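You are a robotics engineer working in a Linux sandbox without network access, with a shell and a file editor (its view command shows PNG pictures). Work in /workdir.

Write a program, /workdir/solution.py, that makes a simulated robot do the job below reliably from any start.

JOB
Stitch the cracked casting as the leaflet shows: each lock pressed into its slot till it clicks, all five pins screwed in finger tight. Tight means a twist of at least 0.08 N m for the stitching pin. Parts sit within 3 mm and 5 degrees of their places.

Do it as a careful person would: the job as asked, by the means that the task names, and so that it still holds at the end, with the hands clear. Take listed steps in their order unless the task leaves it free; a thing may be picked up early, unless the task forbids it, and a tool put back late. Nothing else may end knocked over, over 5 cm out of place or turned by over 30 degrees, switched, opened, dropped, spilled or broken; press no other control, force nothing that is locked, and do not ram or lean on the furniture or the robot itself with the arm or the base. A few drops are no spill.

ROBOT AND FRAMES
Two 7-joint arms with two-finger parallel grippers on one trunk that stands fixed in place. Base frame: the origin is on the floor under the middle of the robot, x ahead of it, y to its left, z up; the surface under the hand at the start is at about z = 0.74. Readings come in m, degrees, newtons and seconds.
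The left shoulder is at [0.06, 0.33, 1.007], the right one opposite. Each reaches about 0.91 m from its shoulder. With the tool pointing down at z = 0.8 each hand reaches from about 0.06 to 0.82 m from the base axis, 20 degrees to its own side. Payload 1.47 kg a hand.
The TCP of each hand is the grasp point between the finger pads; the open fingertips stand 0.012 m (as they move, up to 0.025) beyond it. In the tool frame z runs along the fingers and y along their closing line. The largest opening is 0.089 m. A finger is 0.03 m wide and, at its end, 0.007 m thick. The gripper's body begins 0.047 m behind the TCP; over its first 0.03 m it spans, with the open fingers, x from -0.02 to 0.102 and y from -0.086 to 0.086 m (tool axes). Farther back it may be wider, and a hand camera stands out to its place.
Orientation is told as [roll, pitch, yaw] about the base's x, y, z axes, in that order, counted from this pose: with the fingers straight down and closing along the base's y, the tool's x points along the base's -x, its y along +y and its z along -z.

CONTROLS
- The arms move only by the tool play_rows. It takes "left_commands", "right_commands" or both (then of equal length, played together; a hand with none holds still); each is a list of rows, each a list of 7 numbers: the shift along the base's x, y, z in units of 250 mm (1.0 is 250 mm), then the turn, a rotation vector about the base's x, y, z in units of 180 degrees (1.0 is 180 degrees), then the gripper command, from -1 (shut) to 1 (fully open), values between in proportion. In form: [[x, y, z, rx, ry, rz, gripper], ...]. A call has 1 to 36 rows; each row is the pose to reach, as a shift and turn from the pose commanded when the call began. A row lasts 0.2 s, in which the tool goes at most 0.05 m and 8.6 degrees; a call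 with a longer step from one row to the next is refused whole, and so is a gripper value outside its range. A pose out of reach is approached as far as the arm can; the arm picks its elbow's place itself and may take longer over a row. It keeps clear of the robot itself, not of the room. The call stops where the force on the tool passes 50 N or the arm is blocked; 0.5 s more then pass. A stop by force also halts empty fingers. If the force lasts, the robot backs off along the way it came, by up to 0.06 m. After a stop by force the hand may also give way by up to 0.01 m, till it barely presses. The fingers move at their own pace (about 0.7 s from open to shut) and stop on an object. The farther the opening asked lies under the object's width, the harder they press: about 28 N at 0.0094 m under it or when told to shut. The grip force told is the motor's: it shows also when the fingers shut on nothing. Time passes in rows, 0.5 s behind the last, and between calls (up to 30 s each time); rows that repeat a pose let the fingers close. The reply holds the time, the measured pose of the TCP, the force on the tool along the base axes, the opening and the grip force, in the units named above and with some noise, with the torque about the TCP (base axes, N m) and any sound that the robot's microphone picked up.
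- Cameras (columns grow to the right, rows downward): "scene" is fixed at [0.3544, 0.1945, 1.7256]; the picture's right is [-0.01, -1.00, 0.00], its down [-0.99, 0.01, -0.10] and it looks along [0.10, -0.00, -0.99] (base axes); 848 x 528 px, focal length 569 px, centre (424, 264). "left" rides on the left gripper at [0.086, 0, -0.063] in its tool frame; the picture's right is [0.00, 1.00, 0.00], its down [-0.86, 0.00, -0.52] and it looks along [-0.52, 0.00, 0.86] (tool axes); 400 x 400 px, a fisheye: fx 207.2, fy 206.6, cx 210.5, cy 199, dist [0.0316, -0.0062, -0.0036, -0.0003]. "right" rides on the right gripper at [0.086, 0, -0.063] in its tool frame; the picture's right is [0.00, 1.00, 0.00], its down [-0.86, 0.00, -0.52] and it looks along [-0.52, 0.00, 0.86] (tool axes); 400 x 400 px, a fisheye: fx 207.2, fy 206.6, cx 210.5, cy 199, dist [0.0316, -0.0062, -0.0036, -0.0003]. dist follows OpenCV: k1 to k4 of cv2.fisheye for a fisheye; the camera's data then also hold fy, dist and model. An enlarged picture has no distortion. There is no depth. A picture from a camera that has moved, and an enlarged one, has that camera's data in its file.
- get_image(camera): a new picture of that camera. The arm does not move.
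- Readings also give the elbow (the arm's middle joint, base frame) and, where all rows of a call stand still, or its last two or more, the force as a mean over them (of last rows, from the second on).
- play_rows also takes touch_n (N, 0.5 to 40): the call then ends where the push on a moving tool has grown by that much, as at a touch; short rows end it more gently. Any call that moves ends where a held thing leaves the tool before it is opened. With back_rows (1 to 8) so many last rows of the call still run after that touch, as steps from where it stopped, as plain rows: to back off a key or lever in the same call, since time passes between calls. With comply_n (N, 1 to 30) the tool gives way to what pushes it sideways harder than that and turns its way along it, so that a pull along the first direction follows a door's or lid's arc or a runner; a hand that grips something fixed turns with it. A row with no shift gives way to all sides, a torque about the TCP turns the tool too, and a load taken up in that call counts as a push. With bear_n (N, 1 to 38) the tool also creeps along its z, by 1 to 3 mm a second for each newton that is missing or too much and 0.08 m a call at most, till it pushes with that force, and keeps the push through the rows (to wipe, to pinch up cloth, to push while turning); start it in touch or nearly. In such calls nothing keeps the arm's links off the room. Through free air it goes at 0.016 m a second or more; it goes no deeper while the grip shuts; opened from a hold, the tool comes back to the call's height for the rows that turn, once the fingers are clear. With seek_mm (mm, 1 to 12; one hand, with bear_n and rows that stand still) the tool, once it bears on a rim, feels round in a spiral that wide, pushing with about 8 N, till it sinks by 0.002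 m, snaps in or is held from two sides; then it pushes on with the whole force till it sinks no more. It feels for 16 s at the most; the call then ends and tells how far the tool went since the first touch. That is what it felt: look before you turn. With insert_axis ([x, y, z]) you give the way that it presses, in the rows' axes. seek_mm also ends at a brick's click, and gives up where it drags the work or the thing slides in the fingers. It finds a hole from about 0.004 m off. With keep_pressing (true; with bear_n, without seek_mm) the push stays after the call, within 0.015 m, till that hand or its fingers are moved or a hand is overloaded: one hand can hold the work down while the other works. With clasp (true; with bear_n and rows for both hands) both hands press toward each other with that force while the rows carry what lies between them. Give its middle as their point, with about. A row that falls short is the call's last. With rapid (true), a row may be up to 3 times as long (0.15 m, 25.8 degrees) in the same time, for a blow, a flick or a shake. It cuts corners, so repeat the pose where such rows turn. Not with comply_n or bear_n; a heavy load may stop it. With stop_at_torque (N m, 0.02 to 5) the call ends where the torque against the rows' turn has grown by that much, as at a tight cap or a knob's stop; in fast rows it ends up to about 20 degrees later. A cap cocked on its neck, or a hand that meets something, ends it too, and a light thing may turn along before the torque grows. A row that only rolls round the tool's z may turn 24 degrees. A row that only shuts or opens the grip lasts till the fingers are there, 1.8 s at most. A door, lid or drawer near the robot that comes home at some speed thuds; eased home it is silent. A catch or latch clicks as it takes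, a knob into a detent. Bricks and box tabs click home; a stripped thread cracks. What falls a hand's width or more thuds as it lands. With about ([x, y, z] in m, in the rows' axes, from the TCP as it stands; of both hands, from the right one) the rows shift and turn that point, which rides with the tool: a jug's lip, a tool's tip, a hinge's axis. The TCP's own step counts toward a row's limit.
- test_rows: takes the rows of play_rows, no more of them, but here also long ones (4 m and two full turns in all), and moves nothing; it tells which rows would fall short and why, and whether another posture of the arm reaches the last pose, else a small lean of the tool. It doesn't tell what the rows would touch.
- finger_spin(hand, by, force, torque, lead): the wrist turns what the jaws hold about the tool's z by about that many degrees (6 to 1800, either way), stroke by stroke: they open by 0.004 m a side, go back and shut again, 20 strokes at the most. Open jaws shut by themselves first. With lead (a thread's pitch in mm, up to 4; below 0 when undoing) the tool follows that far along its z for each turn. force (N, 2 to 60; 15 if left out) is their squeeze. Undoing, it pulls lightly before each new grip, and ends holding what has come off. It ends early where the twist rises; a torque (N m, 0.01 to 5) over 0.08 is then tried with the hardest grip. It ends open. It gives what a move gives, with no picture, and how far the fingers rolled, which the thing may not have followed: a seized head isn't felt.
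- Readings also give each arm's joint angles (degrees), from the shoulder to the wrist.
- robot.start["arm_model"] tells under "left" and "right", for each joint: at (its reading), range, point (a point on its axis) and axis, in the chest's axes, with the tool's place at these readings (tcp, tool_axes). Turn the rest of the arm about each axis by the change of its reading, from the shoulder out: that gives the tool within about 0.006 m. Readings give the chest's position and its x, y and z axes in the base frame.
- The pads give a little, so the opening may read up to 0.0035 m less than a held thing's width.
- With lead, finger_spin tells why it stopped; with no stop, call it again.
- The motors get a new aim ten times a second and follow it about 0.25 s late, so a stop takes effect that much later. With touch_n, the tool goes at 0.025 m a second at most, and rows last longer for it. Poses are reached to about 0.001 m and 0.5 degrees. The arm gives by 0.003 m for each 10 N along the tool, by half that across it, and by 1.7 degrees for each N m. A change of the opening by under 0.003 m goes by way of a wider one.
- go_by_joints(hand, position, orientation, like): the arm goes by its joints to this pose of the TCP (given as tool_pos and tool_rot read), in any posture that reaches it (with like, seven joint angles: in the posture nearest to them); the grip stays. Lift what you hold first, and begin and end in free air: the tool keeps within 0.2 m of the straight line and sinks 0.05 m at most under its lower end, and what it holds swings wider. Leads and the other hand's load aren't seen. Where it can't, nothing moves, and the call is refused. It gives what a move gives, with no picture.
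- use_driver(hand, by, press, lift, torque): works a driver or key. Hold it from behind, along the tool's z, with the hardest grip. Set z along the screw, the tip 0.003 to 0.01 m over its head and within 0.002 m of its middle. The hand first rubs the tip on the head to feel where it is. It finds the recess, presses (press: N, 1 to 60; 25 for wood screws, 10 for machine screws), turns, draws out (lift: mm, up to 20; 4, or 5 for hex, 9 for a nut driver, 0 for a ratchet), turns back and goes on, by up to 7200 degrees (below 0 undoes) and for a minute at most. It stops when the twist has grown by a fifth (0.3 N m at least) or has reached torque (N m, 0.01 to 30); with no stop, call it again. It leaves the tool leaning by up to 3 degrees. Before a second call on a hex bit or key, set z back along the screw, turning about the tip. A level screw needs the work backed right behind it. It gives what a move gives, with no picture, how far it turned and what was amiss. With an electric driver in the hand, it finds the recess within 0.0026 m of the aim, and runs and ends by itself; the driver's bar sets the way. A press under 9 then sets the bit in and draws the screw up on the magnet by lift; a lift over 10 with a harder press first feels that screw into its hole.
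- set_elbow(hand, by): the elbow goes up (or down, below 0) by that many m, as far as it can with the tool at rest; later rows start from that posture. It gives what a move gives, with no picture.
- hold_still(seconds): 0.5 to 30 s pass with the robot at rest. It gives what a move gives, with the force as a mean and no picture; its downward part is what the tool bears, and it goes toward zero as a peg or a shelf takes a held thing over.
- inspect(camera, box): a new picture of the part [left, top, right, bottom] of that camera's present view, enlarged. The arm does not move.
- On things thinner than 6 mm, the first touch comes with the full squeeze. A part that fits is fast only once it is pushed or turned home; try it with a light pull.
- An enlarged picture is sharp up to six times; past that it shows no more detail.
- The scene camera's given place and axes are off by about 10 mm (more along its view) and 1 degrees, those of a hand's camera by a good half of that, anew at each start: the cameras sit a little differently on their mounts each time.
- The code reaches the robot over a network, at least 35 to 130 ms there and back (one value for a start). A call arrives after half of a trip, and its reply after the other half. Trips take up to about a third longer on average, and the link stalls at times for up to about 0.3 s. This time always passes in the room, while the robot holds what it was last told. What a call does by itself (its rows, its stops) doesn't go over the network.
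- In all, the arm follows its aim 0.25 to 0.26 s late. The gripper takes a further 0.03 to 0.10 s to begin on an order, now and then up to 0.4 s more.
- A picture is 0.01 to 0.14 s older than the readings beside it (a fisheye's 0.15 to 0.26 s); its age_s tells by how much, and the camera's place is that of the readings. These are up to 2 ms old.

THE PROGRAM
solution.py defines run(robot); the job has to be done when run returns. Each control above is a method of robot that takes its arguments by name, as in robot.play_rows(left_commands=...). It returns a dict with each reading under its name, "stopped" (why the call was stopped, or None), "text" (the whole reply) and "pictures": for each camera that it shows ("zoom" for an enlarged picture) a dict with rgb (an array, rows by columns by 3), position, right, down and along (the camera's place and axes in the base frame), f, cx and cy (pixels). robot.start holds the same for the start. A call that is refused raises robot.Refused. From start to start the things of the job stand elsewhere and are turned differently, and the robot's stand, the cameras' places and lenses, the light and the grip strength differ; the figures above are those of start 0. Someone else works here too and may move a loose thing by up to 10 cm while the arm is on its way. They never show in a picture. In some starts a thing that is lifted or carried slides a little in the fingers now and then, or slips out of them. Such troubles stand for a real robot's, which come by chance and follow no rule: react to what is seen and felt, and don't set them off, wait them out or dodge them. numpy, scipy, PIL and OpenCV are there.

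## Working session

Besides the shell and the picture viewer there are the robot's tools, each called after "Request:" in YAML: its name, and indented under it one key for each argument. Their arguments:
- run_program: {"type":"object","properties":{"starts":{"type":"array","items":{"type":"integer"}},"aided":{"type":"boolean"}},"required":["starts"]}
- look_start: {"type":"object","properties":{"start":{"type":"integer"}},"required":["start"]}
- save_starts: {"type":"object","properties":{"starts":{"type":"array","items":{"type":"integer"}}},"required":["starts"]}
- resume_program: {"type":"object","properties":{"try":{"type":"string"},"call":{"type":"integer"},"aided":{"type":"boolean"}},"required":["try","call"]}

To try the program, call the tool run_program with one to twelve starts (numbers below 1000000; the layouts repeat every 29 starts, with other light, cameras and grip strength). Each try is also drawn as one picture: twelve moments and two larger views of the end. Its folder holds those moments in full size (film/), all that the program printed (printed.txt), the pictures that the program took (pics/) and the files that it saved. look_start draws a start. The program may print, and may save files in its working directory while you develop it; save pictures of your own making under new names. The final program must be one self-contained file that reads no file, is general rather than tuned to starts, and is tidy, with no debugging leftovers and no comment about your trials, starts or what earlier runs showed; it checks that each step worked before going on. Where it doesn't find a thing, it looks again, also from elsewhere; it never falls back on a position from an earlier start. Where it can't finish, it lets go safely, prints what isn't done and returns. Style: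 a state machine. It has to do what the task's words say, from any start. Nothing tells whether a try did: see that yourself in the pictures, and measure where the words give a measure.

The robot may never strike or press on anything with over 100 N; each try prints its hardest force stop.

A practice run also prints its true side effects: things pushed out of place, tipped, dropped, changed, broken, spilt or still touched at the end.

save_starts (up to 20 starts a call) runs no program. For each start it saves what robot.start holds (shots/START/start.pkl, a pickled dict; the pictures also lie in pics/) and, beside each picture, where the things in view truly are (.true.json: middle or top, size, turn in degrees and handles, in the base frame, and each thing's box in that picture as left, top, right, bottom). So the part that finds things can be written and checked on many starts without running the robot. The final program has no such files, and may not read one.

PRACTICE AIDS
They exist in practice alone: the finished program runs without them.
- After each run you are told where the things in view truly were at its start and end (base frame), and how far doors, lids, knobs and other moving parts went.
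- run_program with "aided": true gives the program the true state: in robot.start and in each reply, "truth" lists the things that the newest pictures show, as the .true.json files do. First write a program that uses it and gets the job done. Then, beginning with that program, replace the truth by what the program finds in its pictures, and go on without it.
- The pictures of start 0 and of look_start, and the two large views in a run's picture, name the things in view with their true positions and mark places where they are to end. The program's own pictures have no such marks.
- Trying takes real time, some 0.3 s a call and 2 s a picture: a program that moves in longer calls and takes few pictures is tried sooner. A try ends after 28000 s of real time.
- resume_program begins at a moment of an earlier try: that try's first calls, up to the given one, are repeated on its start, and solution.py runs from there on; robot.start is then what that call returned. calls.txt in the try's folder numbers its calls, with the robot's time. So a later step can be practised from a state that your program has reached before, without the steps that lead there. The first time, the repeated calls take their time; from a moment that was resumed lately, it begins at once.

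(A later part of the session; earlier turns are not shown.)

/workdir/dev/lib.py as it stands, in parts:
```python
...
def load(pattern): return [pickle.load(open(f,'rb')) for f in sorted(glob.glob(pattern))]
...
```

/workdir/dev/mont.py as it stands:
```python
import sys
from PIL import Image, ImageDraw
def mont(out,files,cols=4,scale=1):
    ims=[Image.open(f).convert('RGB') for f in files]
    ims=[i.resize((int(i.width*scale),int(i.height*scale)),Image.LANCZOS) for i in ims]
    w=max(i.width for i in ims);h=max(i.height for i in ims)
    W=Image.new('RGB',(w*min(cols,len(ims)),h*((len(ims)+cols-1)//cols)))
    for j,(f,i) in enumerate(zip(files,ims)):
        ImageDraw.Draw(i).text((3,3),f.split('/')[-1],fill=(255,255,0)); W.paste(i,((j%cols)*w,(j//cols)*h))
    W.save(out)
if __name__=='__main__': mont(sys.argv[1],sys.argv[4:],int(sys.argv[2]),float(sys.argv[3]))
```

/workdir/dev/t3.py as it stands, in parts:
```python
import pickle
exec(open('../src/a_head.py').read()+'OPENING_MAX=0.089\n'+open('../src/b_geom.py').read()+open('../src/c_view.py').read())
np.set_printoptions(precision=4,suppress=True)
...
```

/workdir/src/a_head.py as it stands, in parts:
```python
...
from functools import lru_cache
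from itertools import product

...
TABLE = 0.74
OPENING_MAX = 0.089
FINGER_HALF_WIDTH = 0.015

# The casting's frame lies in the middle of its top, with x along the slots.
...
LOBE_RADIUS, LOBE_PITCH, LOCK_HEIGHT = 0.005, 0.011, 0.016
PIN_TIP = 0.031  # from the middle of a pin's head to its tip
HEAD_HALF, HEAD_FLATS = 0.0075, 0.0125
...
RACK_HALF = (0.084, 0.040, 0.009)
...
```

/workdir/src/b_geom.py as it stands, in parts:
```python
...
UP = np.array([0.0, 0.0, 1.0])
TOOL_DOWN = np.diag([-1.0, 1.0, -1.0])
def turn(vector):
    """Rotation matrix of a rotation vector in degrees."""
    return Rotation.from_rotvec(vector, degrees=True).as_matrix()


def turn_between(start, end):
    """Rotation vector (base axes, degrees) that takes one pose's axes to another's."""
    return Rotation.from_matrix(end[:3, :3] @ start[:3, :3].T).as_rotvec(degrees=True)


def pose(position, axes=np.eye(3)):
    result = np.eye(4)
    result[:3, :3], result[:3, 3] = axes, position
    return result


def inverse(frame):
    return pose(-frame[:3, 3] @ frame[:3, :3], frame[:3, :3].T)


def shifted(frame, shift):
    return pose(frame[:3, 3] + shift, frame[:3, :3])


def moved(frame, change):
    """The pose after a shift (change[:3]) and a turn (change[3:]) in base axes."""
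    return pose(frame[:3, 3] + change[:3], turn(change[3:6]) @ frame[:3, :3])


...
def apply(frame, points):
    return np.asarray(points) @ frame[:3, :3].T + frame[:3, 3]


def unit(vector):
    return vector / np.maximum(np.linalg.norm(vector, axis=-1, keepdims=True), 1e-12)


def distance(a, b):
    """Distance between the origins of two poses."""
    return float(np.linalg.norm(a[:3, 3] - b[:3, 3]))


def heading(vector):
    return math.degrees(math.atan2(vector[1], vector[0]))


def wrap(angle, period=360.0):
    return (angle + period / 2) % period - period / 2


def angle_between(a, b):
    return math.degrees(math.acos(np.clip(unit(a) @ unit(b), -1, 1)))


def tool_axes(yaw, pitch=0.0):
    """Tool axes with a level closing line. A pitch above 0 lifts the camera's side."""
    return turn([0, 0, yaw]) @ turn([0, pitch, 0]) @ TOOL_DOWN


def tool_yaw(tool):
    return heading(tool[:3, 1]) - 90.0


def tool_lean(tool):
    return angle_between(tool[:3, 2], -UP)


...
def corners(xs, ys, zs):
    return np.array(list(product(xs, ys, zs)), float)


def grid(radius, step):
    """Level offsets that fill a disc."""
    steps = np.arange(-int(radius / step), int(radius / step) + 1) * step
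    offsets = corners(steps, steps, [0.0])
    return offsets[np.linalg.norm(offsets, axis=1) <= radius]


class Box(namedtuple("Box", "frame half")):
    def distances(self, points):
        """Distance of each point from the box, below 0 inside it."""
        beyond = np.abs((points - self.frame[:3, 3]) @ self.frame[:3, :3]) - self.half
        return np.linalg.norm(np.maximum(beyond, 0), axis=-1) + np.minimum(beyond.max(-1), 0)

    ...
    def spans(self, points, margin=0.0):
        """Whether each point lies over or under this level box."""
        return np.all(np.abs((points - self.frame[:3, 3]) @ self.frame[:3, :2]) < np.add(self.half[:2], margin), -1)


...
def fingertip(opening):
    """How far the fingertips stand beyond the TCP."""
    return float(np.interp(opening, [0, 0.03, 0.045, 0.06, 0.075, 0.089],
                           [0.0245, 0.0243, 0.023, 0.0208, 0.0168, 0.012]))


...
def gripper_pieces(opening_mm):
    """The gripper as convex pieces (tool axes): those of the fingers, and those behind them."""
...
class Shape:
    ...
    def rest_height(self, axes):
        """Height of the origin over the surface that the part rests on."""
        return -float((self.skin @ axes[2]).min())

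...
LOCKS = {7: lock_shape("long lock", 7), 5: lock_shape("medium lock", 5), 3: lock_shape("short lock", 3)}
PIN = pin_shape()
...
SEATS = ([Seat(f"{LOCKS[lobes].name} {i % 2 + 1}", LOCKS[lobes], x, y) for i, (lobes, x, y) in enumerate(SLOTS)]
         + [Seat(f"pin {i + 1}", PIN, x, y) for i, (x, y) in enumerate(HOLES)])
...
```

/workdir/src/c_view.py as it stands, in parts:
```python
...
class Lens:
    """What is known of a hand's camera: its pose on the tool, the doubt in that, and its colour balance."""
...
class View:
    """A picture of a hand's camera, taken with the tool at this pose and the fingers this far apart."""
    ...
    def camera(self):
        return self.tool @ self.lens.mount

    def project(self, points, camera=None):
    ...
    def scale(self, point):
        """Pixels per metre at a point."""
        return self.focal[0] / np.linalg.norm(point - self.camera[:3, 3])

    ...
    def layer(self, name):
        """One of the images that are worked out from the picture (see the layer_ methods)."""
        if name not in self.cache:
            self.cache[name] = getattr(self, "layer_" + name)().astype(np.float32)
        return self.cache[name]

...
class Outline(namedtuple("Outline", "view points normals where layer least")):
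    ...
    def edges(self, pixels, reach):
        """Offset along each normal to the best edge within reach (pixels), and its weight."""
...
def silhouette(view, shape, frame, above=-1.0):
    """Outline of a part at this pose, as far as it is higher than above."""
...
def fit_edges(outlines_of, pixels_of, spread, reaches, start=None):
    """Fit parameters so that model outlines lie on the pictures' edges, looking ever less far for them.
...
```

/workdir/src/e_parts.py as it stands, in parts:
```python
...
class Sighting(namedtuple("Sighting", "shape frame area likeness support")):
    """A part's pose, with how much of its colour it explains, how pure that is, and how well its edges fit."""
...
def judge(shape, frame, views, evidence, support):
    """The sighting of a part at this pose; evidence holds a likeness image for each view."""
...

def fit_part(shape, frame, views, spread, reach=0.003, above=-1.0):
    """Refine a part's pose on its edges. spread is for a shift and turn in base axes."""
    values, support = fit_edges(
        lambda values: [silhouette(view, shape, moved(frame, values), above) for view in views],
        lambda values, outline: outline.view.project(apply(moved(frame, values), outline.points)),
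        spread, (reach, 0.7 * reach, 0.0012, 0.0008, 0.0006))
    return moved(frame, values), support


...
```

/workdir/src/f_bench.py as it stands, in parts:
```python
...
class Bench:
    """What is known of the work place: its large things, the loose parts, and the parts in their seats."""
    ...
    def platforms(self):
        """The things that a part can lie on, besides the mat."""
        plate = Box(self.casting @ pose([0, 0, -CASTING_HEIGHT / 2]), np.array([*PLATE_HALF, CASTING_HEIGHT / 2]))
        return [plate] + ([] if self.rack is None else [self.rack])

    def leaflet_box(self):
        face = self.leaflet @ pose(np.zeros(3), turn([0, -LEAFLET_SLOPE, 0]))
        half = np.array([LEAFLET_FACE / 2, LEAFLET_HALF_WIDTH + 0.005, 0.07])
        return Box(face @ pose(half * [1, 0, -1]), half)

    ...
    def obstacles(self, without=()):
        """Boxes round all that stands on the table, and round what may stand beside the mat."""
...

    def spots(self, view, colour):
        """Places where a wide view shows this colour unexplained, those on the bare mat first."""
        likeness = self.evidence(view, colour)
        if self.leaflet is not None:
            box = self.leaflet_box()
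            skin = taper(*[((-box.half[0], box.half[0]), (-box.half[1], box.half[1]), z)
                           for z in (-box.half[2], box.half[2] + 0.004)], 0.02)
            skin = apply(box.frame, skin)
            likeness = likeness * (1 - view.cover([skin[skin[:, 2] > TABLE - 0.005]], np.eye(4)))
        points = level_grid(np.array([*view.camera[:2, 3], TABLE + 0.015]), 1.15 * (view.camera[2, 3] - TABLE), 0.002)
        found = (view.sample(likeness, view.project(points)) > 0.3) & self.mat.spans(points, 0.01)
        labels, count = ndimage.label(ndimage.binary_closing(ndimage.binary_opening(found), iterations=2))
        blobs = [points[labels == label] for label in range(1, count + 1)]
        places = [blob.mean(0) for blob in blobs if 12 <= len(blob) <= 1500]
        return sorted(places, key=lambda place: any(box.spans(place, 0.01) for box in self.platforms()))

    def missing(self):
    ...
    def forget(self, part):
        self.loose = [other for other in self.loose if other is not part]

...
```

View /workdir/v/m.png

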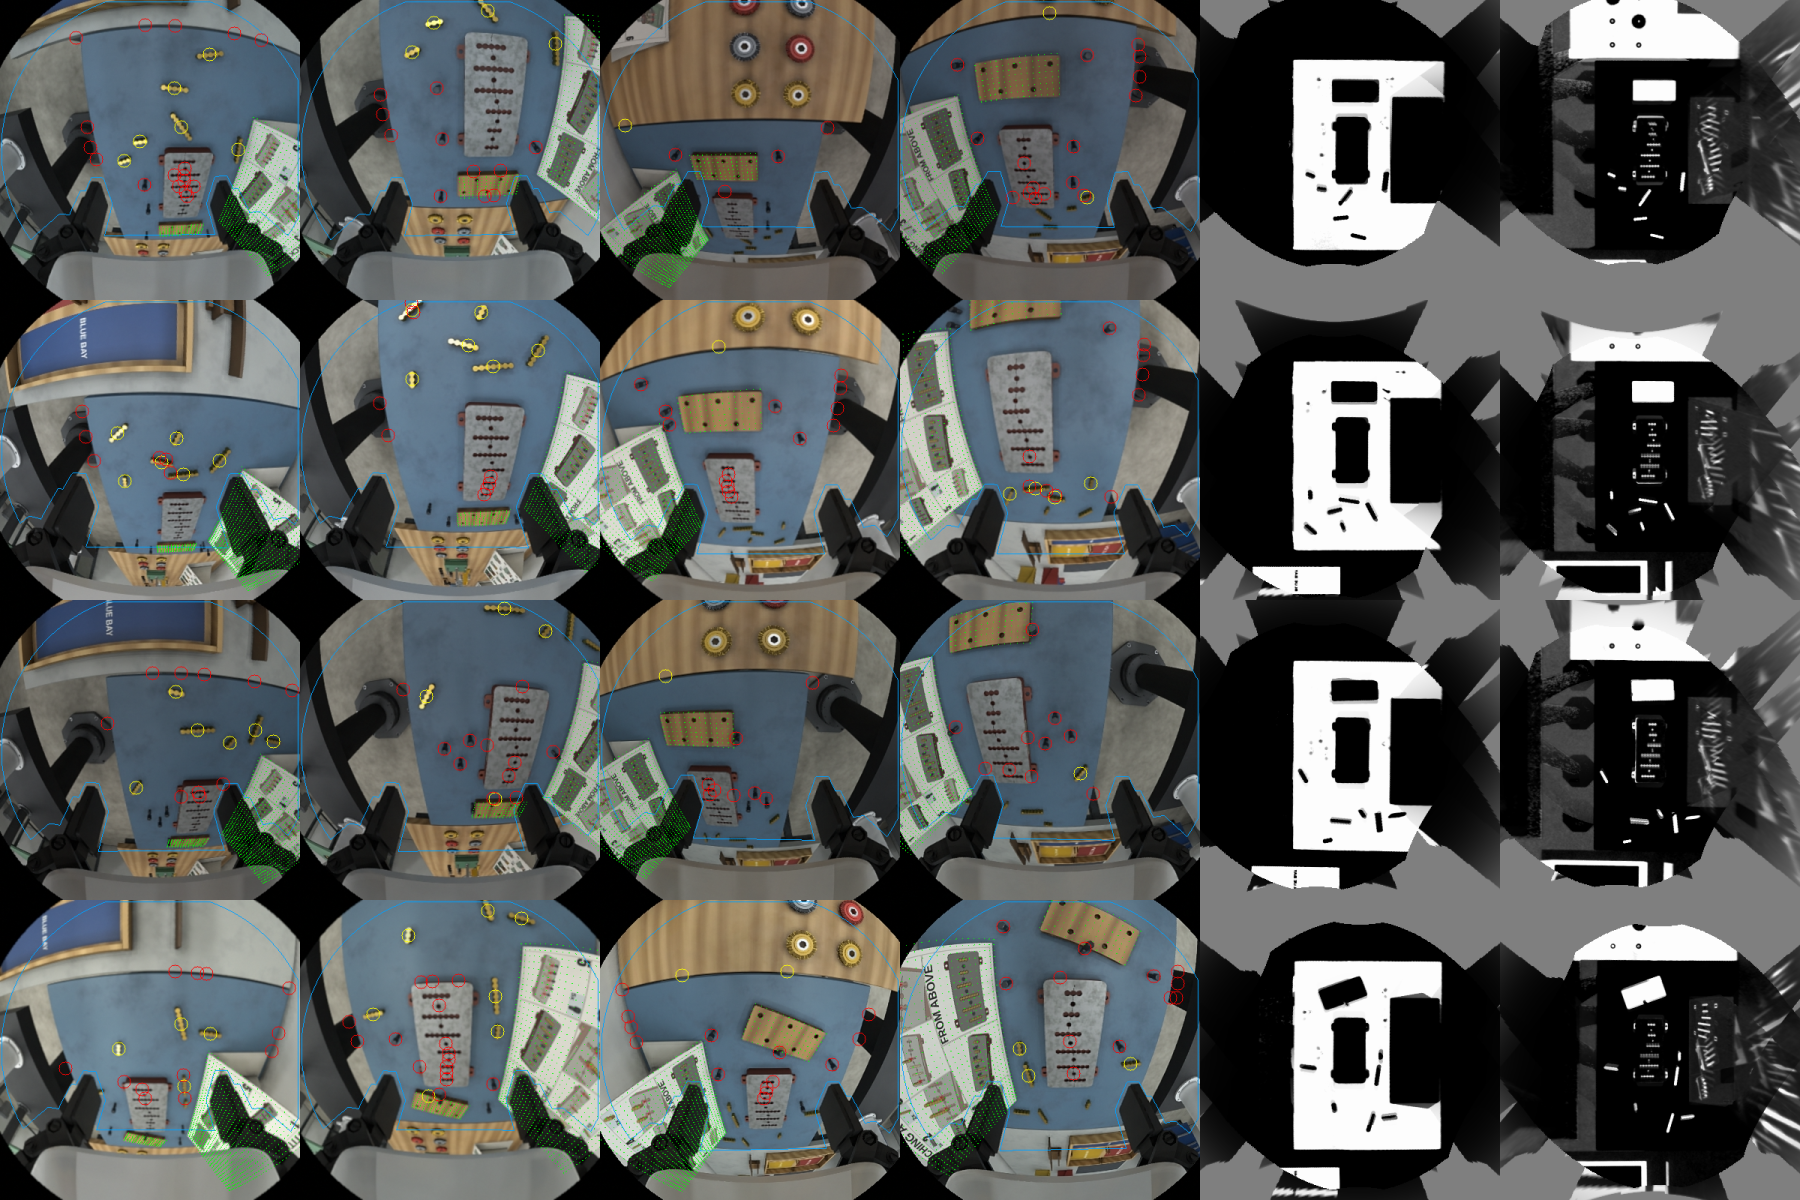

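```bash
cd /workdir && python3 - <<'E'
def sub(f,a,b):
    s=open(f).read(); assert a in s,(f,a); open(f,'w').write(s.replace(a,b))
sub('src/f_bench.py','''    def spots(self, view, colour):
        """Places where a wide view shows this colour unexplained, those on the bare mat first."""''','''    def spots(self, view, colour, thorough):
        """Places where a wide view shows this colour unexplained; on the casting and the mat's edge if thorough."""''')
sub('src/f_bench.py','''        return sorted(places, key=lambda place: any(box.spans(place, 0.01) for box in self.platforms()))
''','''        plain = [self.mat.spans(place, -0.02) and not self.platforms()[0].spans(place, 0.008) for place in places]
        return [*compress(places, plain), *compress(places, np.logical_not(plain) & thorough)]
''')
sub('src/a_head.py','import product','import compress, product')
sub('src/a_head.py','''OPENING_MAX = 0.089
FINGER_HALF_WIDTH = 0.015
''','''SHOULDER = (0.06, 0.33, 1.007)
ARM_LENGTH, WRIST_BACK, WRIST_OFFSET = 0.649, 0.247, 0.076
ROLL_LIMIT = 165.0  # of the last joint
ROW_SHIFT, ROW_TURN, ROW_ROLL, ROWS_MAX = 0.043, 7.5, 23.0, 36
OPENING_MAX, FINGER_HALF_WIDTH = 0.089, 0.015
HOVER = 0.065  # how far over a grip the hand looks at a part
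''')
sub('src/b_geom.py','''def tool_axes(yaw, pitch=0.0):
    """Tool axes with a level closing line. A pitch above 0 lifts the camera's side."""
    return turn([0, 0, yaw]) @ turn([0, pitch, 0]) @ TOOL_DOWN
''','''def tool_axes(yaw, pitch=0.0, bank=0.0):
    """Tool axes. A pitch above 0 lifts the camera's side; the bank is the slope of the closing line."""
    return Rotation.from_euler("yxz", [pitch, bank, yaw], degrees=True).as_matrix() @ TOOL_DOWN
''')
sub('src/e_parts.py','''def fit_part(shape, frame, views, spread, reach=0.003, above=-1.0):
    """Refine a part's pose on its edges. spread is for a shift and turn in base axes."""
    values, support = fit_edges(
        lambda values: [silhouette(view, shape, moved(frame, values), above) for view in views],
        lambda values, outline: outline.view.project(apply(moved(frame, values), outline.points)),
        spread, (reach, 0.7 * reach, 0.0012, 0.0008, 0.0006))
    return moved(frame, values), support
''','''def fit_part(shape, frame, views, spread, yaw=0.0, above=-1.0):
    """Refine a part's pose on its edges. spread is for a shift and a turn in level axes of this yaw."""
    axes = turn([0, 0, yaw])

    def trial(values):
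        return moved(frame, np.r_[axes @ values[:3], axes @ values[3:]])

    values, support = fit_edges(lambda values: [silhouette(view, shape, trial(values), above) for view in views],
                                lambda values, outline: outline.view.project(apply(trial(values), outline.points)),
                                spread, (0.003, 0.002, 0.0012, 0.0008, 0.0006))
    return trial(values), support
''')
s=open('src/e_parts.py').read()
s+='''

def best_fit(shape, starts, views, spread, yaw=0.0, above=-1.0):
    """The best sighting that fits from any of these poses."""
    evidence = [view.layer(shape.colour) for view in views]
    fits = [fit_part(shape, start, views, spread, yaw, above) for start in starts]
    return max((judge(shape, frame, views, evidence, support) for frame, support in fits),
               key=lambda sighting: sighting.support + 0.5 * sighting.likeness)


def locate_held(shape, frame, view):
    """A part between the fingers, which may have slid or swung in their plane from the pose expected."""
    yaw, spin = tool_yaw(view.tool), 8 if shape is PIN else 0.5
    unmoved = best_fit(shape, [frame], [view], (0.003, 0.001, 0.0003, 0.2, 0.4, spin), yaw)
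    if unmoved.support > 0.7:
        return unmoved
    axes = turn([0, 0, yaw])
    starts = [moved(frame, np.r_[axes @ [along, 0, 0], axes @ [0, swing, 0]])
              for along, swing in product((-0.01, -0.005, 0, 0.005, 0.01), (-24, -12, 0, 12, 24))]
    slid = best_fit(shape, starts, [view], (0.004, 0.001, 0.002, 1, 10, spin), yaw)
    return slid if slid.support > unmoved.support + 0.08 else unmoved


def locate_seated(seat, casting, view):
    """The part in a seat, at whatever depth."""
    spins = (0, 20, 40) if seat.shape is PIN else (0,)
    starts = [seat.frame(casting, depth) @ pose(np.zeros(3), turn([0, 0, spin]))
              for depth, spin in product(np.arange(seat.home_depth, 0.002, -0.0045), spins)]
    spread = (0.0003, 0.0003, 0.004, 0, 0, 15 if seat.shape is PIN else 0.5)
    return best_fit(seat.shape, starts, [view], spread, above=casting[2, 3] + 0.0015)
'''
open('src/e_parts.py','w').write(s)
E
cat > src/g_hand.py <<'E'


# ---------------------------------------------------------------------------- an arm

class Trouble(Exception):
    """A step did not work."""


def sweep(start, end, yaw_turn=None, step=ROW_SHIFT):
    """Poses, a row apart, on the straight way from start to end; yaw_turn tells which way round."""
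    if yaw_turn is None:
        yaw_turn = wrap(tool_yaw(end) - tool_yaw(start))
    tilt = turn_between(start, pose(end[:3, 3], turn([0, 0, -yaw_turn]) @ end[:3, :3]))
    count = math.ceil(max(distance(start, end) / step, np.linalg.norm(tilt + UP * yaw_turn) / ROW_TURN, 1))
    return [pose(start[:3, 3] + share * (end - start)[:3, 3],
                 turn([0, 0, share * yaw_turn]) @ turn(share * tilt) @ start[:3, :3])
            for share in np.arange(1, count + 1) / count]


def way_out(tool):
    """The steepest direction in the plane of the finger pads."""
    return unit(UP - tool[2, 1] * tool[:3, 1])


class Hand:
    """One arm with its gripper and its camera. Moves are counted from the measured pose, so errors do not add up."""

    def __init__(self, robot, side):
        self.robot, self.side, self.sign = robot, side, 1 if side == "left" else -1
        self.shoulder = np.array(SHOULDER) * [1, self.sign, 1]
        self.tool = self.opening = self.roll = None
        self.read(robot.start)
        self.asked, self.clicks = self.opening, 0
        self.wide_picture = robot.start["pictures"][side]
        self.lens = Lens(self.wide_picture, self.tool)

    def read(self, reply):
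        axes = Rotation.from_euler("xyz", reply[self.side + "_tool_rot"], degrees=True).as_matrix()
        self.tool = pose(reply[self.side + "_tool_pos"], axes @ TOOL_DOWN)
        self.opening = reply[self.side + "_grip_width"]
        self.roll = self.sign * reply[self.side + "_joint angles"][6]  # grows with the tool's yaw

    def call(self, control, **arguments):
        try:
            reply = getattr(self.robot, control)(**arguments)
        except self.robot.Refused as refusal:
            raise Trouble(f"{control} was refused: {refusal}") from refusal
        if self.side + "_tool_pos" in reply:
            self.read(reply)
        self.clicks += any(line.startswith("heard") and ("snap" in line or "click" in line)
                           for line in reply["text"].splitlines())
        return reply

    # What the arm can do

    def spare(self, tool):
        """How much farther the arm could stretch at this pose."""
        wrist = tool[:3, 3] - WRIST_BACK * tool[:3, 2] - self.shoulder
        along = wrist @ tool[:3, 2]
        return ARM_LENGTH - math.hypot(along, math.sqrt(max(wrist @ wrist - along ** 2, 0)) - WRIST_OFFSET)

    def pulled(self, tool, by):
        """The pose, drawn so far towards the shoulder on the level."""
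        return shifted(tool, by * unit((self.shoulder - tool[:3, 3]) * [1, 1, 0]))

    def within_reach(self, tool, spare=0.015):
        for _ in range(4):
            tool = self.pulled(tool, max(spare - self.spare(tool), 0))
        return tool

    def bearing(self, tool):
        """The tool's yaw, counted from the direction in which the arm reaches."""
        return tool_yaw(tool) - heading(tool[:3, 3] - WRIST_BACK * tool[:3, 2] - self.shoulder)

    def roll_at(self, tool):
        """About where the last joint stands at this pose."""
        return wrap(self.bearing(tool) - 180)

    def yaw_turns(self, goal):
        """The turns of the yaw that lead to a pose and that the last joint may allow, the safest first."""
        short = wrap(tool_yaw(goal) - tool_yaw(self.tool))
        roll = self.roll + short + wrap(self.bearing(goal) - self.bearing(self.tool) - short)
        ways = sorted((abs(roll + extra), short + extra) for extra in (-360, 0, 360))
        return [yaw_turn for end, yaw_turn in ways if end < 205]

    def rows(self, poses):
        rows, last = [], np.zeros(3)
        for tool in poses:
            short = turn_between(self.tool, tool)
            last = min(short, short - 360 * unit(short), key=lambda vector: np.linalg.norm(vector - last))
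            rows.append([*((tool - self.tool)[:3, 3] / 0.25).tolist(), *(last / 180).tolist(),
                         float(np.clip(2 * self.asked / OPENING_MAX - 1, -1, 1))])
        return {self.side + "_commands": rows}

    def can_follow(self, poses):
        few = poses[::-math.ceil(len(poses) / 18)][::-1]
        return "every row is in reach" in self.call("test_rows", **self.rows(few))["text"]

    # Moves

    def follow(self, poses, **options):
        """Play these poses, one a row. Tells why it stopped short, or None."""
        calls = math.ceil(len(poses) / ROWS_MAX)
        for part in np.array_split(np.array(poses), calls):
            reply = self.call("play_rows", **self.rows(part), **options)
            if reply["stopped"] or "out of reach" in reply["text"]:
                return reply["stopped"] or "out of reach"
        return None

    def move(self, goal, step=ROW_SHIFT, **options):
        return self.follow(sweep(self.tool, goal, step=step), **options)

    def shift(self, vector, step=ROW_SHIFT, **options):
        return self.move(shifted(self.tool, vector), step, **options)

    def grip(self, opening):
        self.asked = opening
        self.follow([self.tool])

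    def twist(self, angle, sink=0.0, **options):
        """Roll the upright tool about its own axis, sinking as it goes."""
        count = math.ceil(abs(angle) / ROW_ROLL)
        return self.follow([moved(self.tool, share * np.array([0, 0, -sink, 0, 0, angle]))
                            for share in np.arange(1, count + 1) / count], **options)

    def settle(self, goal, point, tolerance):
        """Work the tool into a pose till this point (tool axes) is so near its place on the level."""
        for attempt in range(8):
            miss, off = apply(goal, point) - apply(self.tool, point), turn_between(self.tool, goal)
            slack = 1 + 0.12 * attempt
            if math.hypot(*miss[:2]) < slack * tolerance and abs(miss[2]) < 0.0015 and np.abs(off).max() < 0.5 * slack:
                return
            change = np.r_[(goal - self.tool)[:3, 3], off]
            self.move(moved(self.tool, change * (0.7 if attempt else 1.0)), 0.01)

    # Pictures

    def steady(self):
        for _ in range(4):
            before = self.tool
            self.call("hold_still", seconds=0.5)
            if distance(before, self.tool) < 0.0004:
                return

    def look(self, point=None, radius=0.0):
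        """A wide view, or an enlarged one of so much round a point. The arm should be steady."""
        if point is None:
            picture = self.call("get_image", camera=self.side)["pictures"][self.side]
        else:
            wide = View(self.wide_picture, self.lens, self.tool, self.opening)
            size = np.array(self.wide_picture["rgb"].shape[1::-1])
            half = int(np.clip(radius * wide.scale(point), 25, 100))
            column, row = np.clip(wide.project(point), half, size - half).astype(int).tolist()
            box = [column - half, row - half, column + half, row + half]
            picture = self.call("inspect", camera=self.side, box=box)["pictures"]["zoom"]
        return View(picture, self.lens, self.tool, self.opening)
E
cat > src/h_plan.py <<'E'


# ---------------------------------------------------------------------------- planning

Way = namedtuple("Way", "across width line depth cost")
Grip = namedtuple("Grip", "cost hand part tool width opening held")
Place = namedtuple("Place", "cost tool seat frame")


@lru_cache(maxsize=None)
def gripper_points(opening_mm):
    """Points on the gripper's skin, with the extra room that each is to be given."""
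    fingers, behind = map(np.vstack, gripper_pieces(opening_mm))
    return np.vstack([fingers, behind]), np.r_[np.zeros(len(fingers)), np.full(len(behind), 0.004)]


def gap(points, boxes, extra=0.0):
    """The least distance of these points from the table and the boxes, up to 0.02."""
    extra = np.broadcast_to(extra, len(points))
    least = min(0.02, (points[:, 2] - extra).min() - TABLE)
    for box in boxes:
        low = points[:, 2] < box.top + 0.024
        if low.any():
            least = min(least, (box.distances(points[low]) - extra[low]).min())
    return least


def gripper_gap(tool, opening, boxes):
    points, extra = gripper_points(round(1000 * opening))
    return gap(apply(tool, points), boxes, extra)


def over_floor(tool, opening, floor):
    """The pose, lifted if need be till the fingers clear a surface at this height."""
    lowest = apply(tool, corners((-FINGER_HALF_WIDTH, FINGER_HALF_WIDTH),
                                 (-opening / 2 - 0.007, opening / 2 + 0.007), [fingertip(opening)]))[:, 2].min()
    return shifted(tool, UP * max(floor + 0.0018 - lowest, 0))


def reach_cost(hand, tool, lift=HOVER):
    """What it costs to work at a pose and to leave it again; infinite if the arm cannot."""
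    spare = min(hand.spare(tool), hand.spare(shifted(tool, lift * way_out(tool))) + 0.004)
    if spare < 0.008 or tool_lean(tool) > 62:
        return math.inf
    return 150 * max(0.025 - spare, 0) + max(abs(hand.roll_at(tool)) - 135, 0) / 5


def room_cost(tool, openings, boxes):
    """What the lack of room round the gripper costs; infinite if it would touch."""
    if min(gripper_gap(tool, opening, boxes) for opening in openings) < 0.001:
        return math.inf
    return 700 * max(0.0055 - gripper_gap(shifted(tool, UP * 0.004), max(openings), boxes), 0)


def routes(hand, goal):
    """Ways to a pose: straight, then ever higher and ever closer to the robot."""
    for height, pull in ((0, 0), (0.845, 0), (0.87, 0), (0.91, 0), (0.88, 0.07), (0.93, 0.14), (1.0, 0.2)):
        up, over = [hand.within_reach(shifted(tool, UP * (height - tool[2, 3])), 0.004) if tool[2, 3] < height else tool
                    for tool in (hand.tool, goal)]
        stations = [hand.tool, up, hand.pulled(up, pull), hand.pulled(over, pull), over, goal]
        for yaw_turn in hand.yaw_turns(goal):
            legs = [sweep(start, end, yaw_turn * (i == 2)) for i, (start, end) in enumerate(zip(stations, stations[1:]))
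                    if i == 2 or distance(start, end) > 0.0005]
            yield [tool for leg in legs for tool in leg + leg[-1:]][:-1]


def plan_route(hand, goal, opening, boxes, load=None, then=()):
    """A clear way to a pose, after which the arm can go on to the poses then. load holds points in tool axes."""
    def room(tool):
        gripper = min(gripper_gap(tool, width, boxes) for width in {opening, round(hand.opening, 3)})
        return gripper if load is None else min(gripper, gap(apply(tool, load), boxes))

    needed, tests = min(0.012, room(hand.tool) - 0.001, room(goal) - 0.001), 0
    for route in routes(hand, goal):
        between = [shifted(b, (a - b)[:3, 3] / 2) for a, b in zip([hand.tool] + route, route)]
        if tests < 6 and all(hand.spare(tool) > 0 for tool in route) and all(
                room(tool) >= needed for tool in route + between):
            tests += 1
            if hand.can_follow(route + list(then)):
                return route
    raise Trouble(f"the {hand.side} hand has no clear way to {goal[:3, 3].round(3)}")


def ways_to_grip(part):
    """The directions in which the fingers can close on a part, each with the line along which they meet it."""
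    x, y, z = part.frame[:3, :3].T
    if part.shape is not PIN:
        line = z * LOCK_HEIGHT / 2
        ways = [Way(y, 2 * LOBE_RADIUS, line, -0.003, 0), Way(z, LOCK_HEIGHT, y * LOBE_RADIUS, 0.002, 1),
                Way(x, 2 * part.shape.half[0], line, 0.002, 3)]
    elif z[2] > 0.98:
        ways = [Way(turn(z * spin) @ y, HEAD_FLATS, z * HEAD_HALF, 0.0035, 0) for spin in (0, 60, 120)]
    else:
        ways = [Way(unit(np.cross(UP, z)), 1.1 * HEAD_FLATS, z * HEAD_HALF, 0.0035, 0)]
    return [way._replace(across=side * way.across) for way in ways if abs(way.across[2]) < 0.6 for side in (1, -1)]


def grips(hand, part, failed):
    """All grips on a part that the arm reaches, the cheapest first. Poses near those that failed cost more."""
    middle, floor = part.frame[:3, 3], apply(part.frame, part.shape.skin)[:, 2].min()
    lean = round(angle_between(part.frame[:3, 2], UP))
    pitches = {0, 12, -12, 24, -24, 35, -35, 45, 55} | ({lean, -lean} if 5 < lean < 50 else set())
    found = []
    for way, pitch, bank in product(ways_to_grip(part), pitches, (0, 10, -10, 20, -20)):
        yaw, slope = heading(way.across) - 90, math.degrees(math.asin(way.across[2]))
        axes = tool_axes(yaw, pitch, slope + bank)
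        squared = pose(middle, turn(bank * turn([0, 0, yaw])[:, 0]) @ part.frame[:3, :3])
        for offset, play in product((0, 0.006, -0.006, 0.011, -0.011), (0.016, 0.008)):
            opening = min(way.width + play, OPENING_MAX)
            tool = pose(middle - axes @ [offset, 0, fingertip(way.width) - way.depth], axes)
            tool = over_floor(over_floor(tool, opening, floor), way.width, floor)
            cost = reach_cost(hand, tool)
            if cost == math.inf:
                break
            line = apply(inverse(tool), middle + np.linspace(-1, 1, 17)[:, None] * way.line)
            on_pad = (np.abs(line[:, 0]) < FINGER_HALF_WIDTH) & (line[:, 2] < fingertip(way.width))
            overlap = 2 * np.linalg.norm(way.line) * on_pad.mean()
            if overlap > 0.004:
                cost += (way.cost + abs(pitch) / 12 + abs(bank) / 4 + 150 * abs(offset) + 1.2 * (play < 0.01)
                         + 500 * max(way.depth + 0.0075 - overlap, 0)
                         + abs(hand.roll_at(tool) - hand.roll) / 150 + 2 * distance(tool, hand.tool)
                         + 5 * sum(distance(tool, other) < 0.02 and np.linalg.norm(turn_between(tool, other)) < 15
                                   for other in failed))
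                found.append(Grip(cost, hand, part, tool, way.width, opening, inverse(tool) @ squared))
    return sorted(found, key=lambda grip: grip.cost)


def upright_poses(shape, frame, spins):
    """The part's poses at this place, turned about the vertical and, for a lock, also either way up."""
    flips = (0,) if shape is PIN else (0, 180)
    return [frame @ pose(np.zeros(3), turn([0, 0, spin]) @ turn([flip, 0, 0])) for spin, flip in product(spins, flips)]


def ready_to_screw(held):
    """Whether a pin held like this lies on the tool's axis."""
    return angle_between(held[:3, 2], -UP) < 2.5 and math.hypot(*held[:2, 3]) < 0.0018


def seat_places(bench, grip, seats):
    """Tool poses that put the part into one of these seats."""
    shape, hand = grip.part.shape, grip.hand
    for seat in seats:
        spins = range(0, 360, 20) if shape is PIN else (0, 180)
        for frame in upright_poses(shape, seat.frame(bench.casting, seat.depth), spins):
            exact = frame @ inverse(grip.held)
            tool = over_floor(exact, grip.width + 0.008, bench.casting[2, 3])
            cost = reach_cost(hand, tool, 0.04) + 300 * distance(tool, exact)
            if shape is PIN:
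                cost += 10 * (np.linalg.norm(frame[:3, 3] - hand.shoulder) - 0.4)
                cost += max(60 - hand.roll_at(tool), 0) / 100 if ready_to_screw(grip.held) else 3
            if seat.depth - distance(tool, exact) > 0.0035:
                yield Place(cost + abs(hand.roll_at(tool) - hand.roll_at(grip.tool)) / 150, tool, seat, frame)


def free_spots(bench, lead, part):
    """Places on the mat with room all round, which the leading arm reaches with ease."""
    points = apply(bench.mat.frame, grid(0.5, 0.03))
    points = points[bench.mat.spans(points, -0.06)]
    room = np.min([box.distances(points + UP * 0.005) for box in bench.obstacles([part])], 0)
    if bench.leaflet is not None:
        room = np.minimum(room, bench.leaflet_box().distances(points + UP * 0.005) - 0.05)
    easy = np.array([lead.spare(pose(point + UP * 0.1, TOOL_DOWN)) > 0.05 for point in points])
    return points[easy & (room >= min(0.075, room[easy].max(initial=0) - 0.01))]


def mat_places(grip, spots):
    """Tool poses that set the part down on a free spot: upright, or failing that as it lay."""
    shape, hand, lay = grip.part.shape, grip.hand, grip.part.frame[:3, :3]
    for spot in sorted(spots, key=lambda spot: np.linalg.norm(spot - grip.tool[:3, 3])
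                       + np.linalg.norm(spot - hand.shoulder))[:6]:
        standing = pose(spot + UP * shape.rest_height(np.eye(3)))
        choices = [(10, frame) for frame in upright_poses(shape, standing, range(0, 360, 30))]
        if abs(lay[2, 2]) < 0.9:
            choices += [(18, pose(spot + UP * shape.rest_height(lay), turn([0, 0, spin]) @ lay))
                        for spin in range(0, 360, 30)]
        for cost, frame in choices:
            exact = frame @ inverse(grip.held)
            tool = over_floor(exact, grip.width + 0.008, TABLE)
            if distance(tool, exact) < (0.001 if shape is PIN else 0.012):
                yield Place(cost + 3 * (shape is PIN) + reach_cost(hand, tool) + 300 * distance(tool, exact)
                            + abs(hand.roll_at(tool) - hand.roll_at(grip.tool)) / 150, tool, None, frame)


def best_place(places, grip, boxes, failed=()):
    best = None
    for place in sorted(places, key=lambda place: place.cost):
        if place.cost >= (math.inf if best is None else best.cost):
            break
        cost = place.cost + room_cost(place.tool, (grip.width, min(grip.width + 0.008, OPENING_MAX)), boxes)
        cost += 5 * sum(distance(place.tool, other) < 0.02 and np.linalg.norm(turn_between(place.tool, other)) < 15
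                        for other in failed)
        if cost < (math.inf if best is None else best.cost):
            best = place._replace(cost=cost)
    return best


def plan_place(bench, grip, seats, spots, failed=()):
    """Where a part in this grip is best put: into a seat if that can be done, else on the mat."""
    boxes = bench.obstacles([grip.part])
    place = best_place(seat_places(bench, grip, seats), grip, boxes, failed)
    if place is None or place.cost > 14:
        place = best_place([*mat_places(grip, spots), *filter(None, [place])], grip, boxes, failed)
    return place


def plan_grip(bench, hand, part, seats, spots, failed, bound=math.inf):
    """The cheapest grip on a part, counting where it can be put; None if all cost more than bound."""
    boxes, best, onward = bench.obstacles([part]), None, {}
    for grip in grips(hand, part, failed):
        if grip.cost >= bound:
            break
        kind = (grip.width, *grip.held[:3, 2].round(1), *grip.held[:3, 3].round(3))
        if grip.cost + onward.get(kind, 0) >= bound:
            continue
        cost = grip.cost + room_cost(grip.tool, (grip.width, grip.opening), boxes)
        if cost < bound:
            if kind not in onward:
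                place = plan_place(bench, grip, seats, spots)
                onward[kind] = math.inf if place is None else place.cost
            if cost + onward[kind] < bound:
                bound = cost + onward[kind]
                best = grip._replace(cost=bound)
    return best


def plan_upright(bench, hand, seat, yaws, height, opening, roll=None):
    """The best pose, of these yaws, with the tool upright over a seat and its fingertips at this height."""
    position = apply(bench.casting, [seat.x, seat.y, 0]) * [1, 1, 0] + UP * (height + fingertip(opening))
    boxes, roll = bench.obstacles([seat]), hand.roll if roll is None else roll
    tools = [pose(position, tool_axes(yaw)) for yaw in yaws]
    costs = [reach_cost(hand, tool, 0.04) + room_cost(tool, [opening], boxes) + abs(hand.roll_at(tool) - roll) / 60
             for tool in tools]
    return tools[np.argmin(costs)] if min(costs) < math.inf else None
E
cat > dev/t12.py <<'E'
from lib import *
import json
class R: pass
def scene(s):
    T={}
    for f in glob.glob(f'../shots/{s}/pics/*.true.json'):
        d=json.load(open(f)); d=d if isinstance(d,list) else d.get('things',d)
        for t in d: T[(t['name'],tuple(np.round(t.get('centre',t.get('top')),2)))]=t
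    T=list(T.values()); r=R(); r.start=pickle.load(open(f'../shots/{s}/start.pkl','rb'))
    c=[t['centre'][:2] for t in T if 'casting' in t['name']]; c=c[0] if c else {5:[.632,.07],9:[.682,.12],14:[.682,.17],26:[.632,.07]}[s]
    B=Bench(); B.casting=pose([*c,0.766]); B.mat=Box(pose([c[0]+0.065,c[1]+0.022,TABLE]),np.array([0.3,0.378,0])); B.leaflet=pose([c[0]+0.1575,c[1],TABLE])
    k=[t for t in T if 'pin rack' in t['name']]; k=(k[0]['centre'],k[0]['yaw']+90) if k else ([c[0]+.01,c[1]-.235,.749],0)
    B.rack=Box(pose(k[0],turn([0,0,k[1]])),np.array(RACK_HALF))
    for t in T:
        if 'stitching lock' in t['name']:
            sh=LOCKS[{'l':7,'m':5,'s':3}[t['name'][0]]]; B.loose.append(Sighting(sh,pose(t['centre'],turn([0,0,t['yaw']-90])),1,1,1))
        elif 'stitching pin' in t['name']: B.loose.append(Sighting(PIN,pose([*t['centre'][:2],TABLE+PIN_TIP],turn([0,0,t['yaw']-90])),1,1,1))
    return B,[Hand(r,'left'),Hand(r,'right')]
def desc(g):
    p=math.degrees(math.atan2(g.tool[2,0],-g.tool[2,2])); b=math.degrees(math.asin(g.tool[2,1]))
    return '%s%s'%(g.hand.side[0].upper(),'E' if g.width>0.02 else '')+('p%d'%round(p) if abs(p)>1 else '')+('b%d'%round(b) if abs(b)>1 else '')+('o' if abs(g.held[0,3])>0.004 else '')+('t' if g.opening-g.width<0.01 else '')
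if __name__=='__main__':
  for s in map(int,sys.argv[1:]):
    B,H=scene(s); out=[]; t0=time.time(); act=H[0]
    while len(B.filled)<11:
        shape=[q for q in SEATS if q not in B.filled][0].shape; seats=[q for q in SEATS if q not in B.filled and q.shape is shape]; best=None
        for h in sorted(H,key=lambda h:h is not act):
            for p in [p for p in B.loose if p.shape is shape]:
                extra=0 if h is act else 6
                g=plan_grip(B,h,p,seats,free_spots(B,H[0],p),[],(best.cost if best else math.inf)-extra)
                if g: best=g._replace(cost=g.cost+extra)
        if not best: out.append('FAIL %s'%[p.frame[:2,3]-B.casting[:2,3] for p in B.loose if p.shape is shape]); break
        act=best.hand; pl=plan_place(B,best,seats,free_spots(B,H[0],best.part)); B.forget(best.part)
        out.append(desc(best)+('>mat' if pl.seat is None else '')+':%.0f'%best.cost)
        if pl.seat: B.filled.add(pl.seat); B.done.add(pl.seat)
        else: B.loose.append(best.part._replace(frame=pl.frame))
        if len(out)>20: break
    print(s,' '.join(out),'%.0fs'%(time.time()-t0),flush=True)
E
cd dev && timeout 550 python3 t12.py 0 1 2 3
```

```text
0 L:2 L:2 L:2 Lo:3 L:2 L:2 L:3 L:3 L:3 L:4 L:4 29s
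1 L:2 Lb10:4 L:2 L:2 L:1 L:2 L:3 L:3 L:4 Lb10:7 Lp35:10 26s
2 L:2 L:2 L:2 Lp-35ot:9 L:2 L:2 L:3 L:3 L:3 L:4 Lp45:11 24s
3 L:2 L:2 L:2 L:2 L:2 L:2 L:4 L:5 L:6 Lp12:9 Rb10:13 27s
```

```bash
cd /workdir && python3 - <<'E'
s=open('src/h_plan.py').read()
a=s.index('def grips('); b=s.index('def upright_poses')
s=s[:a]+'''def failure_cost(tool, failed):
    """Poses near those that failed before cost more."""
    return 5 * sum(distance(tool, other) < 0.02 and np.linalg.norm(turn_between(tool, other)) < 15 for other in failed)


def grip_styles(part):
    """Each way to grip with each pitch, bank, offset along the pads and play of the fingers, the plainest first."""
    lean = round(angle_between(part.frame[:3, 2], UP))
    pitches = {0, 12, -12, 24, -24, 35, -35, 45, 55} | ({lean, -lean} if 5 < lean < 50 else set())
    styles = product(ways_to_grip(part), pitches, (0, 10, -10, 20, -20), (0, 0.006, -0.006, 0.011, -0.011), (0.016, 0.008))
    return sorted(((way.cost + abs(pitch) / 12 + abs(bank) / 3 + 150 * abs(offset) + 1.2 * (play < 0.01),
                    way, pitch, bank, offset, play) for way, pitch, bank, offset, play in styles),
                  key=lambda style: style[0])


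def make_grip(hand, part, cost, way, pitch, bank, offset, play):
    """The grip of this style; None if it is out of reach or holds too little of the part."""
    middle, floor = part.frame[:3, 3], part.frame[2, 3] - part.shape.rest_height(part.frame[:3, :3])
    yaw, opening = heading(way.across) - 90, min(way.width + play, OPENING_MAX)
    axes = tool_axes(yaw, pitch, math.degrees(math.asin(way.across[2])) + bank)
    tool = pose(middle - axes @ [offset, 0, fingertip(way.width) - way.depth], axes)
    if hand.spare(tool) < 0:
        return None
    tool = over_floor(over_floor(tool, opening, floor), way.width, floor)
    line = apply(inverse(tool), middle + np.linspace(-1, 1, 33)[:, None] * way.line)
    on_pad = (np.abs(line[:, 0]) < FINGER_HALF_WIDTH) & (line[:, 2] < fingertip(way.width))
    overlap = 2 * np.linalg.norm(way.line) * on_pad.mean()
    if overlap < 0.004:
        return None
    cost += (reach_cost(hand, tool) + 500 * max(way.depth + 0.0075 - overlap, 0)
             + abs(hand.roll_at(tool) - hand.roll) / 150 + 2 * distance(tool, hand.tool))
    squared = pose(middle, turn(bank * turn([0, 0, yaw])[:, 0]) @ part.frame[:3, :3])
    return Grip(cost, hand, part, tool, way.width, opening, inverse(tool) @ squared)


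'''+s[b:]
s=s.replace('''        cost += 5 * sum(distance(place.tool, other) < 0.02 and np.linalg.norm(turn_between(place.tool, other)) < 15
                        for other in failed)
''','''        cost += failure_cost(place.tool, failed)
''')
s=s.replace('''    for grip in grips(hand, part, failed):
        if grip.cost >= bound:
            break
''','''    for style in grip_styles(part):
        if style[0] >= bound:
            break
        grip = make_grip(hand, part, *style)
        if grip is None:
            continue
''')
s=s.replace('''        cost = grip.cost + room_cost(grip.tool, (grip.width, grip.opening), boxes)
''','''        cost = grip.cost + room_cost(grip.tool, (grip.width, grip.opening), boxes) + failure_cost(grip.tool, failed)
''')
open('src/h_plan.py','w').write(s)
E
cd dev && (timeout 570 python3 t12.py $(seq 0 14) > /tmp/a.txt & timeout 570 python3 t12.py $(seq 15 28) > /tmp/b.txt; wait; cat /tmp/a.txt /tmp/b.txt)
```

```text
0 L:2 L:2 L:2 Lo:3 L:2 Lo:3 L:3 L:3 L:3 L:4 L:5 10s
1 L:2 Lb10:5 L:2 L:3 L:1 L:2 L:3 L:3 L:5 Lb10:8 Lp35:10 16s
2 L:2 L:2 L:1 Lp-35ot:9 L:2 L:2 L:2 L:3 L:3 L:4 Lp45:11 10s
3 L:1 L:2 L:2 L:2 L:2 L:2 L:3 L:5 L:6 Lp12:9 Rb10:13 11s
4 L:2 L:2 L:2 Lo:3 L:2 L:1 L:3 L:3 L:4 L:4 L:4 9s
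5 L:2 L:2 L:2 L:2 L:1 L:2 L:4 L:4 Lp55:12 Lp45:13 Rp12:16 15s
6 L:2 L:2 L:2 L:2 L:2 L:2 L:4 Lb-10:6 Lp24:9 Lp24:9 Rb10:14 20s
7 L:2 L:2 L:2 L:3 L:2 Lo:3 L:3 L:3 L:4 Lp24:9 Lp35:9 9s
8 L:2 Lo:3 L:2 L:3 L:2 L:2 L:3 L:3 L:3 L:4 Lb10:9 11s
9 L:2 Lb10:6 L:2 Lp24o:7 L:2 Lo:3 L:4 L:5 L:5 L:6 Lp24:10 17s
10 L:2 L:2 L:2 L:3 L:1 L:2 L:3 L:4 L:4 L:5 R:11 7s
11 L:2 Lp24o:6 L:1 L:2 L:1 L:1 L:4 L:4 L:5 L:5 L:6 17s
12 L:2 L:2 L:1 L:2 L:2 Lb10:6 L:2 L:3 L:3 L:4 Lp24:9 11s
13 L:2 L:2 L:2 L:2 L:2 L:2 L:3 L:3 L:4 L:4 L:4 9s
14 Lo:3 Lo:4 L:2 Lot:5 L:2 L:2 L:4 L:5 Rp24:17 FAIL [array([ 0.006, -0.424]), array([-0.034, -0.42 ])] 71s
15 L:2 Lp12b10:7 L:1 L:2 Lo:3 Lp12:4 L:3 L:3 L:3 L:3 L:4 8s
16 L:2 Lo:3 L:2 L:2 L:2 Lp12:4 L:3 L:3 L:4 L:5 Lp-35:10 9s
17 L:2 Lp12:4 L:1 Lo:2 Lo:2 Lp12:4 L:3 L:4 Lp12:8 Lp24:9 Lp24:9 26s
18 L:1 L:2 L:1 L:2 L:2 L:3 L:3 L:3 L:4 L:4 L:6 8s
19 L:1 L:1 L:3 Lb10:5 L:1 L:2 L:2 L:3 L:4 L:4 Lp24:9 13s
20 L:1 L:2 L:2 L:2 L:2 Lo:3 L:3 L:3 L:4 L:5 Rp12:14 8s
21 L:2 Lo:4 L:1 L:1 L:2 Lo:3 L:4 L:4 L:4 Lp24:10 Rb10:15 11s
22 L:2 L:2 L:2 L:2 Lo:3 Lp12:5 L:2 L:3 L:3 L:3 L:4 6s
23 L:2 Lo:3 L:2 L:2 L:2 L:2 L:2 L:3 L:3 L:4 Lp24:9 13s
24 L:2 Lo:3 L:2 L:2 L:2 Lp12:4 L:3 L:3 L:3 L:4 L:4 8s
25 L:2 L:2 L:2 L:2 L:2 Lb-10:5 L:3 L:3 L:4 Lb-10:8 Lp24:10 12s
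26 L:2 Lp12:4 L:2 Lb-10:6 L:2 L:2 L:4 L:4 Lp-12:8 Lp24:10 Lp55:14 14s
27 L:2 L:2 L:2 L:2 L:2 L:2 L:2 L:3 L:4 L:4 Lb-10:7 7s
28 L:2 L:2 L:2 L:2 L:2 L:3 L:3 L:4 L:4 Lb-10:7 R:11 22s
```

```bash
cd /workdir && python3 dev/mont.py v/m.png 2 1 shots/14/pics/000_scene.png shots/26/pics/000_scene.png
```

```text
(no output)
```

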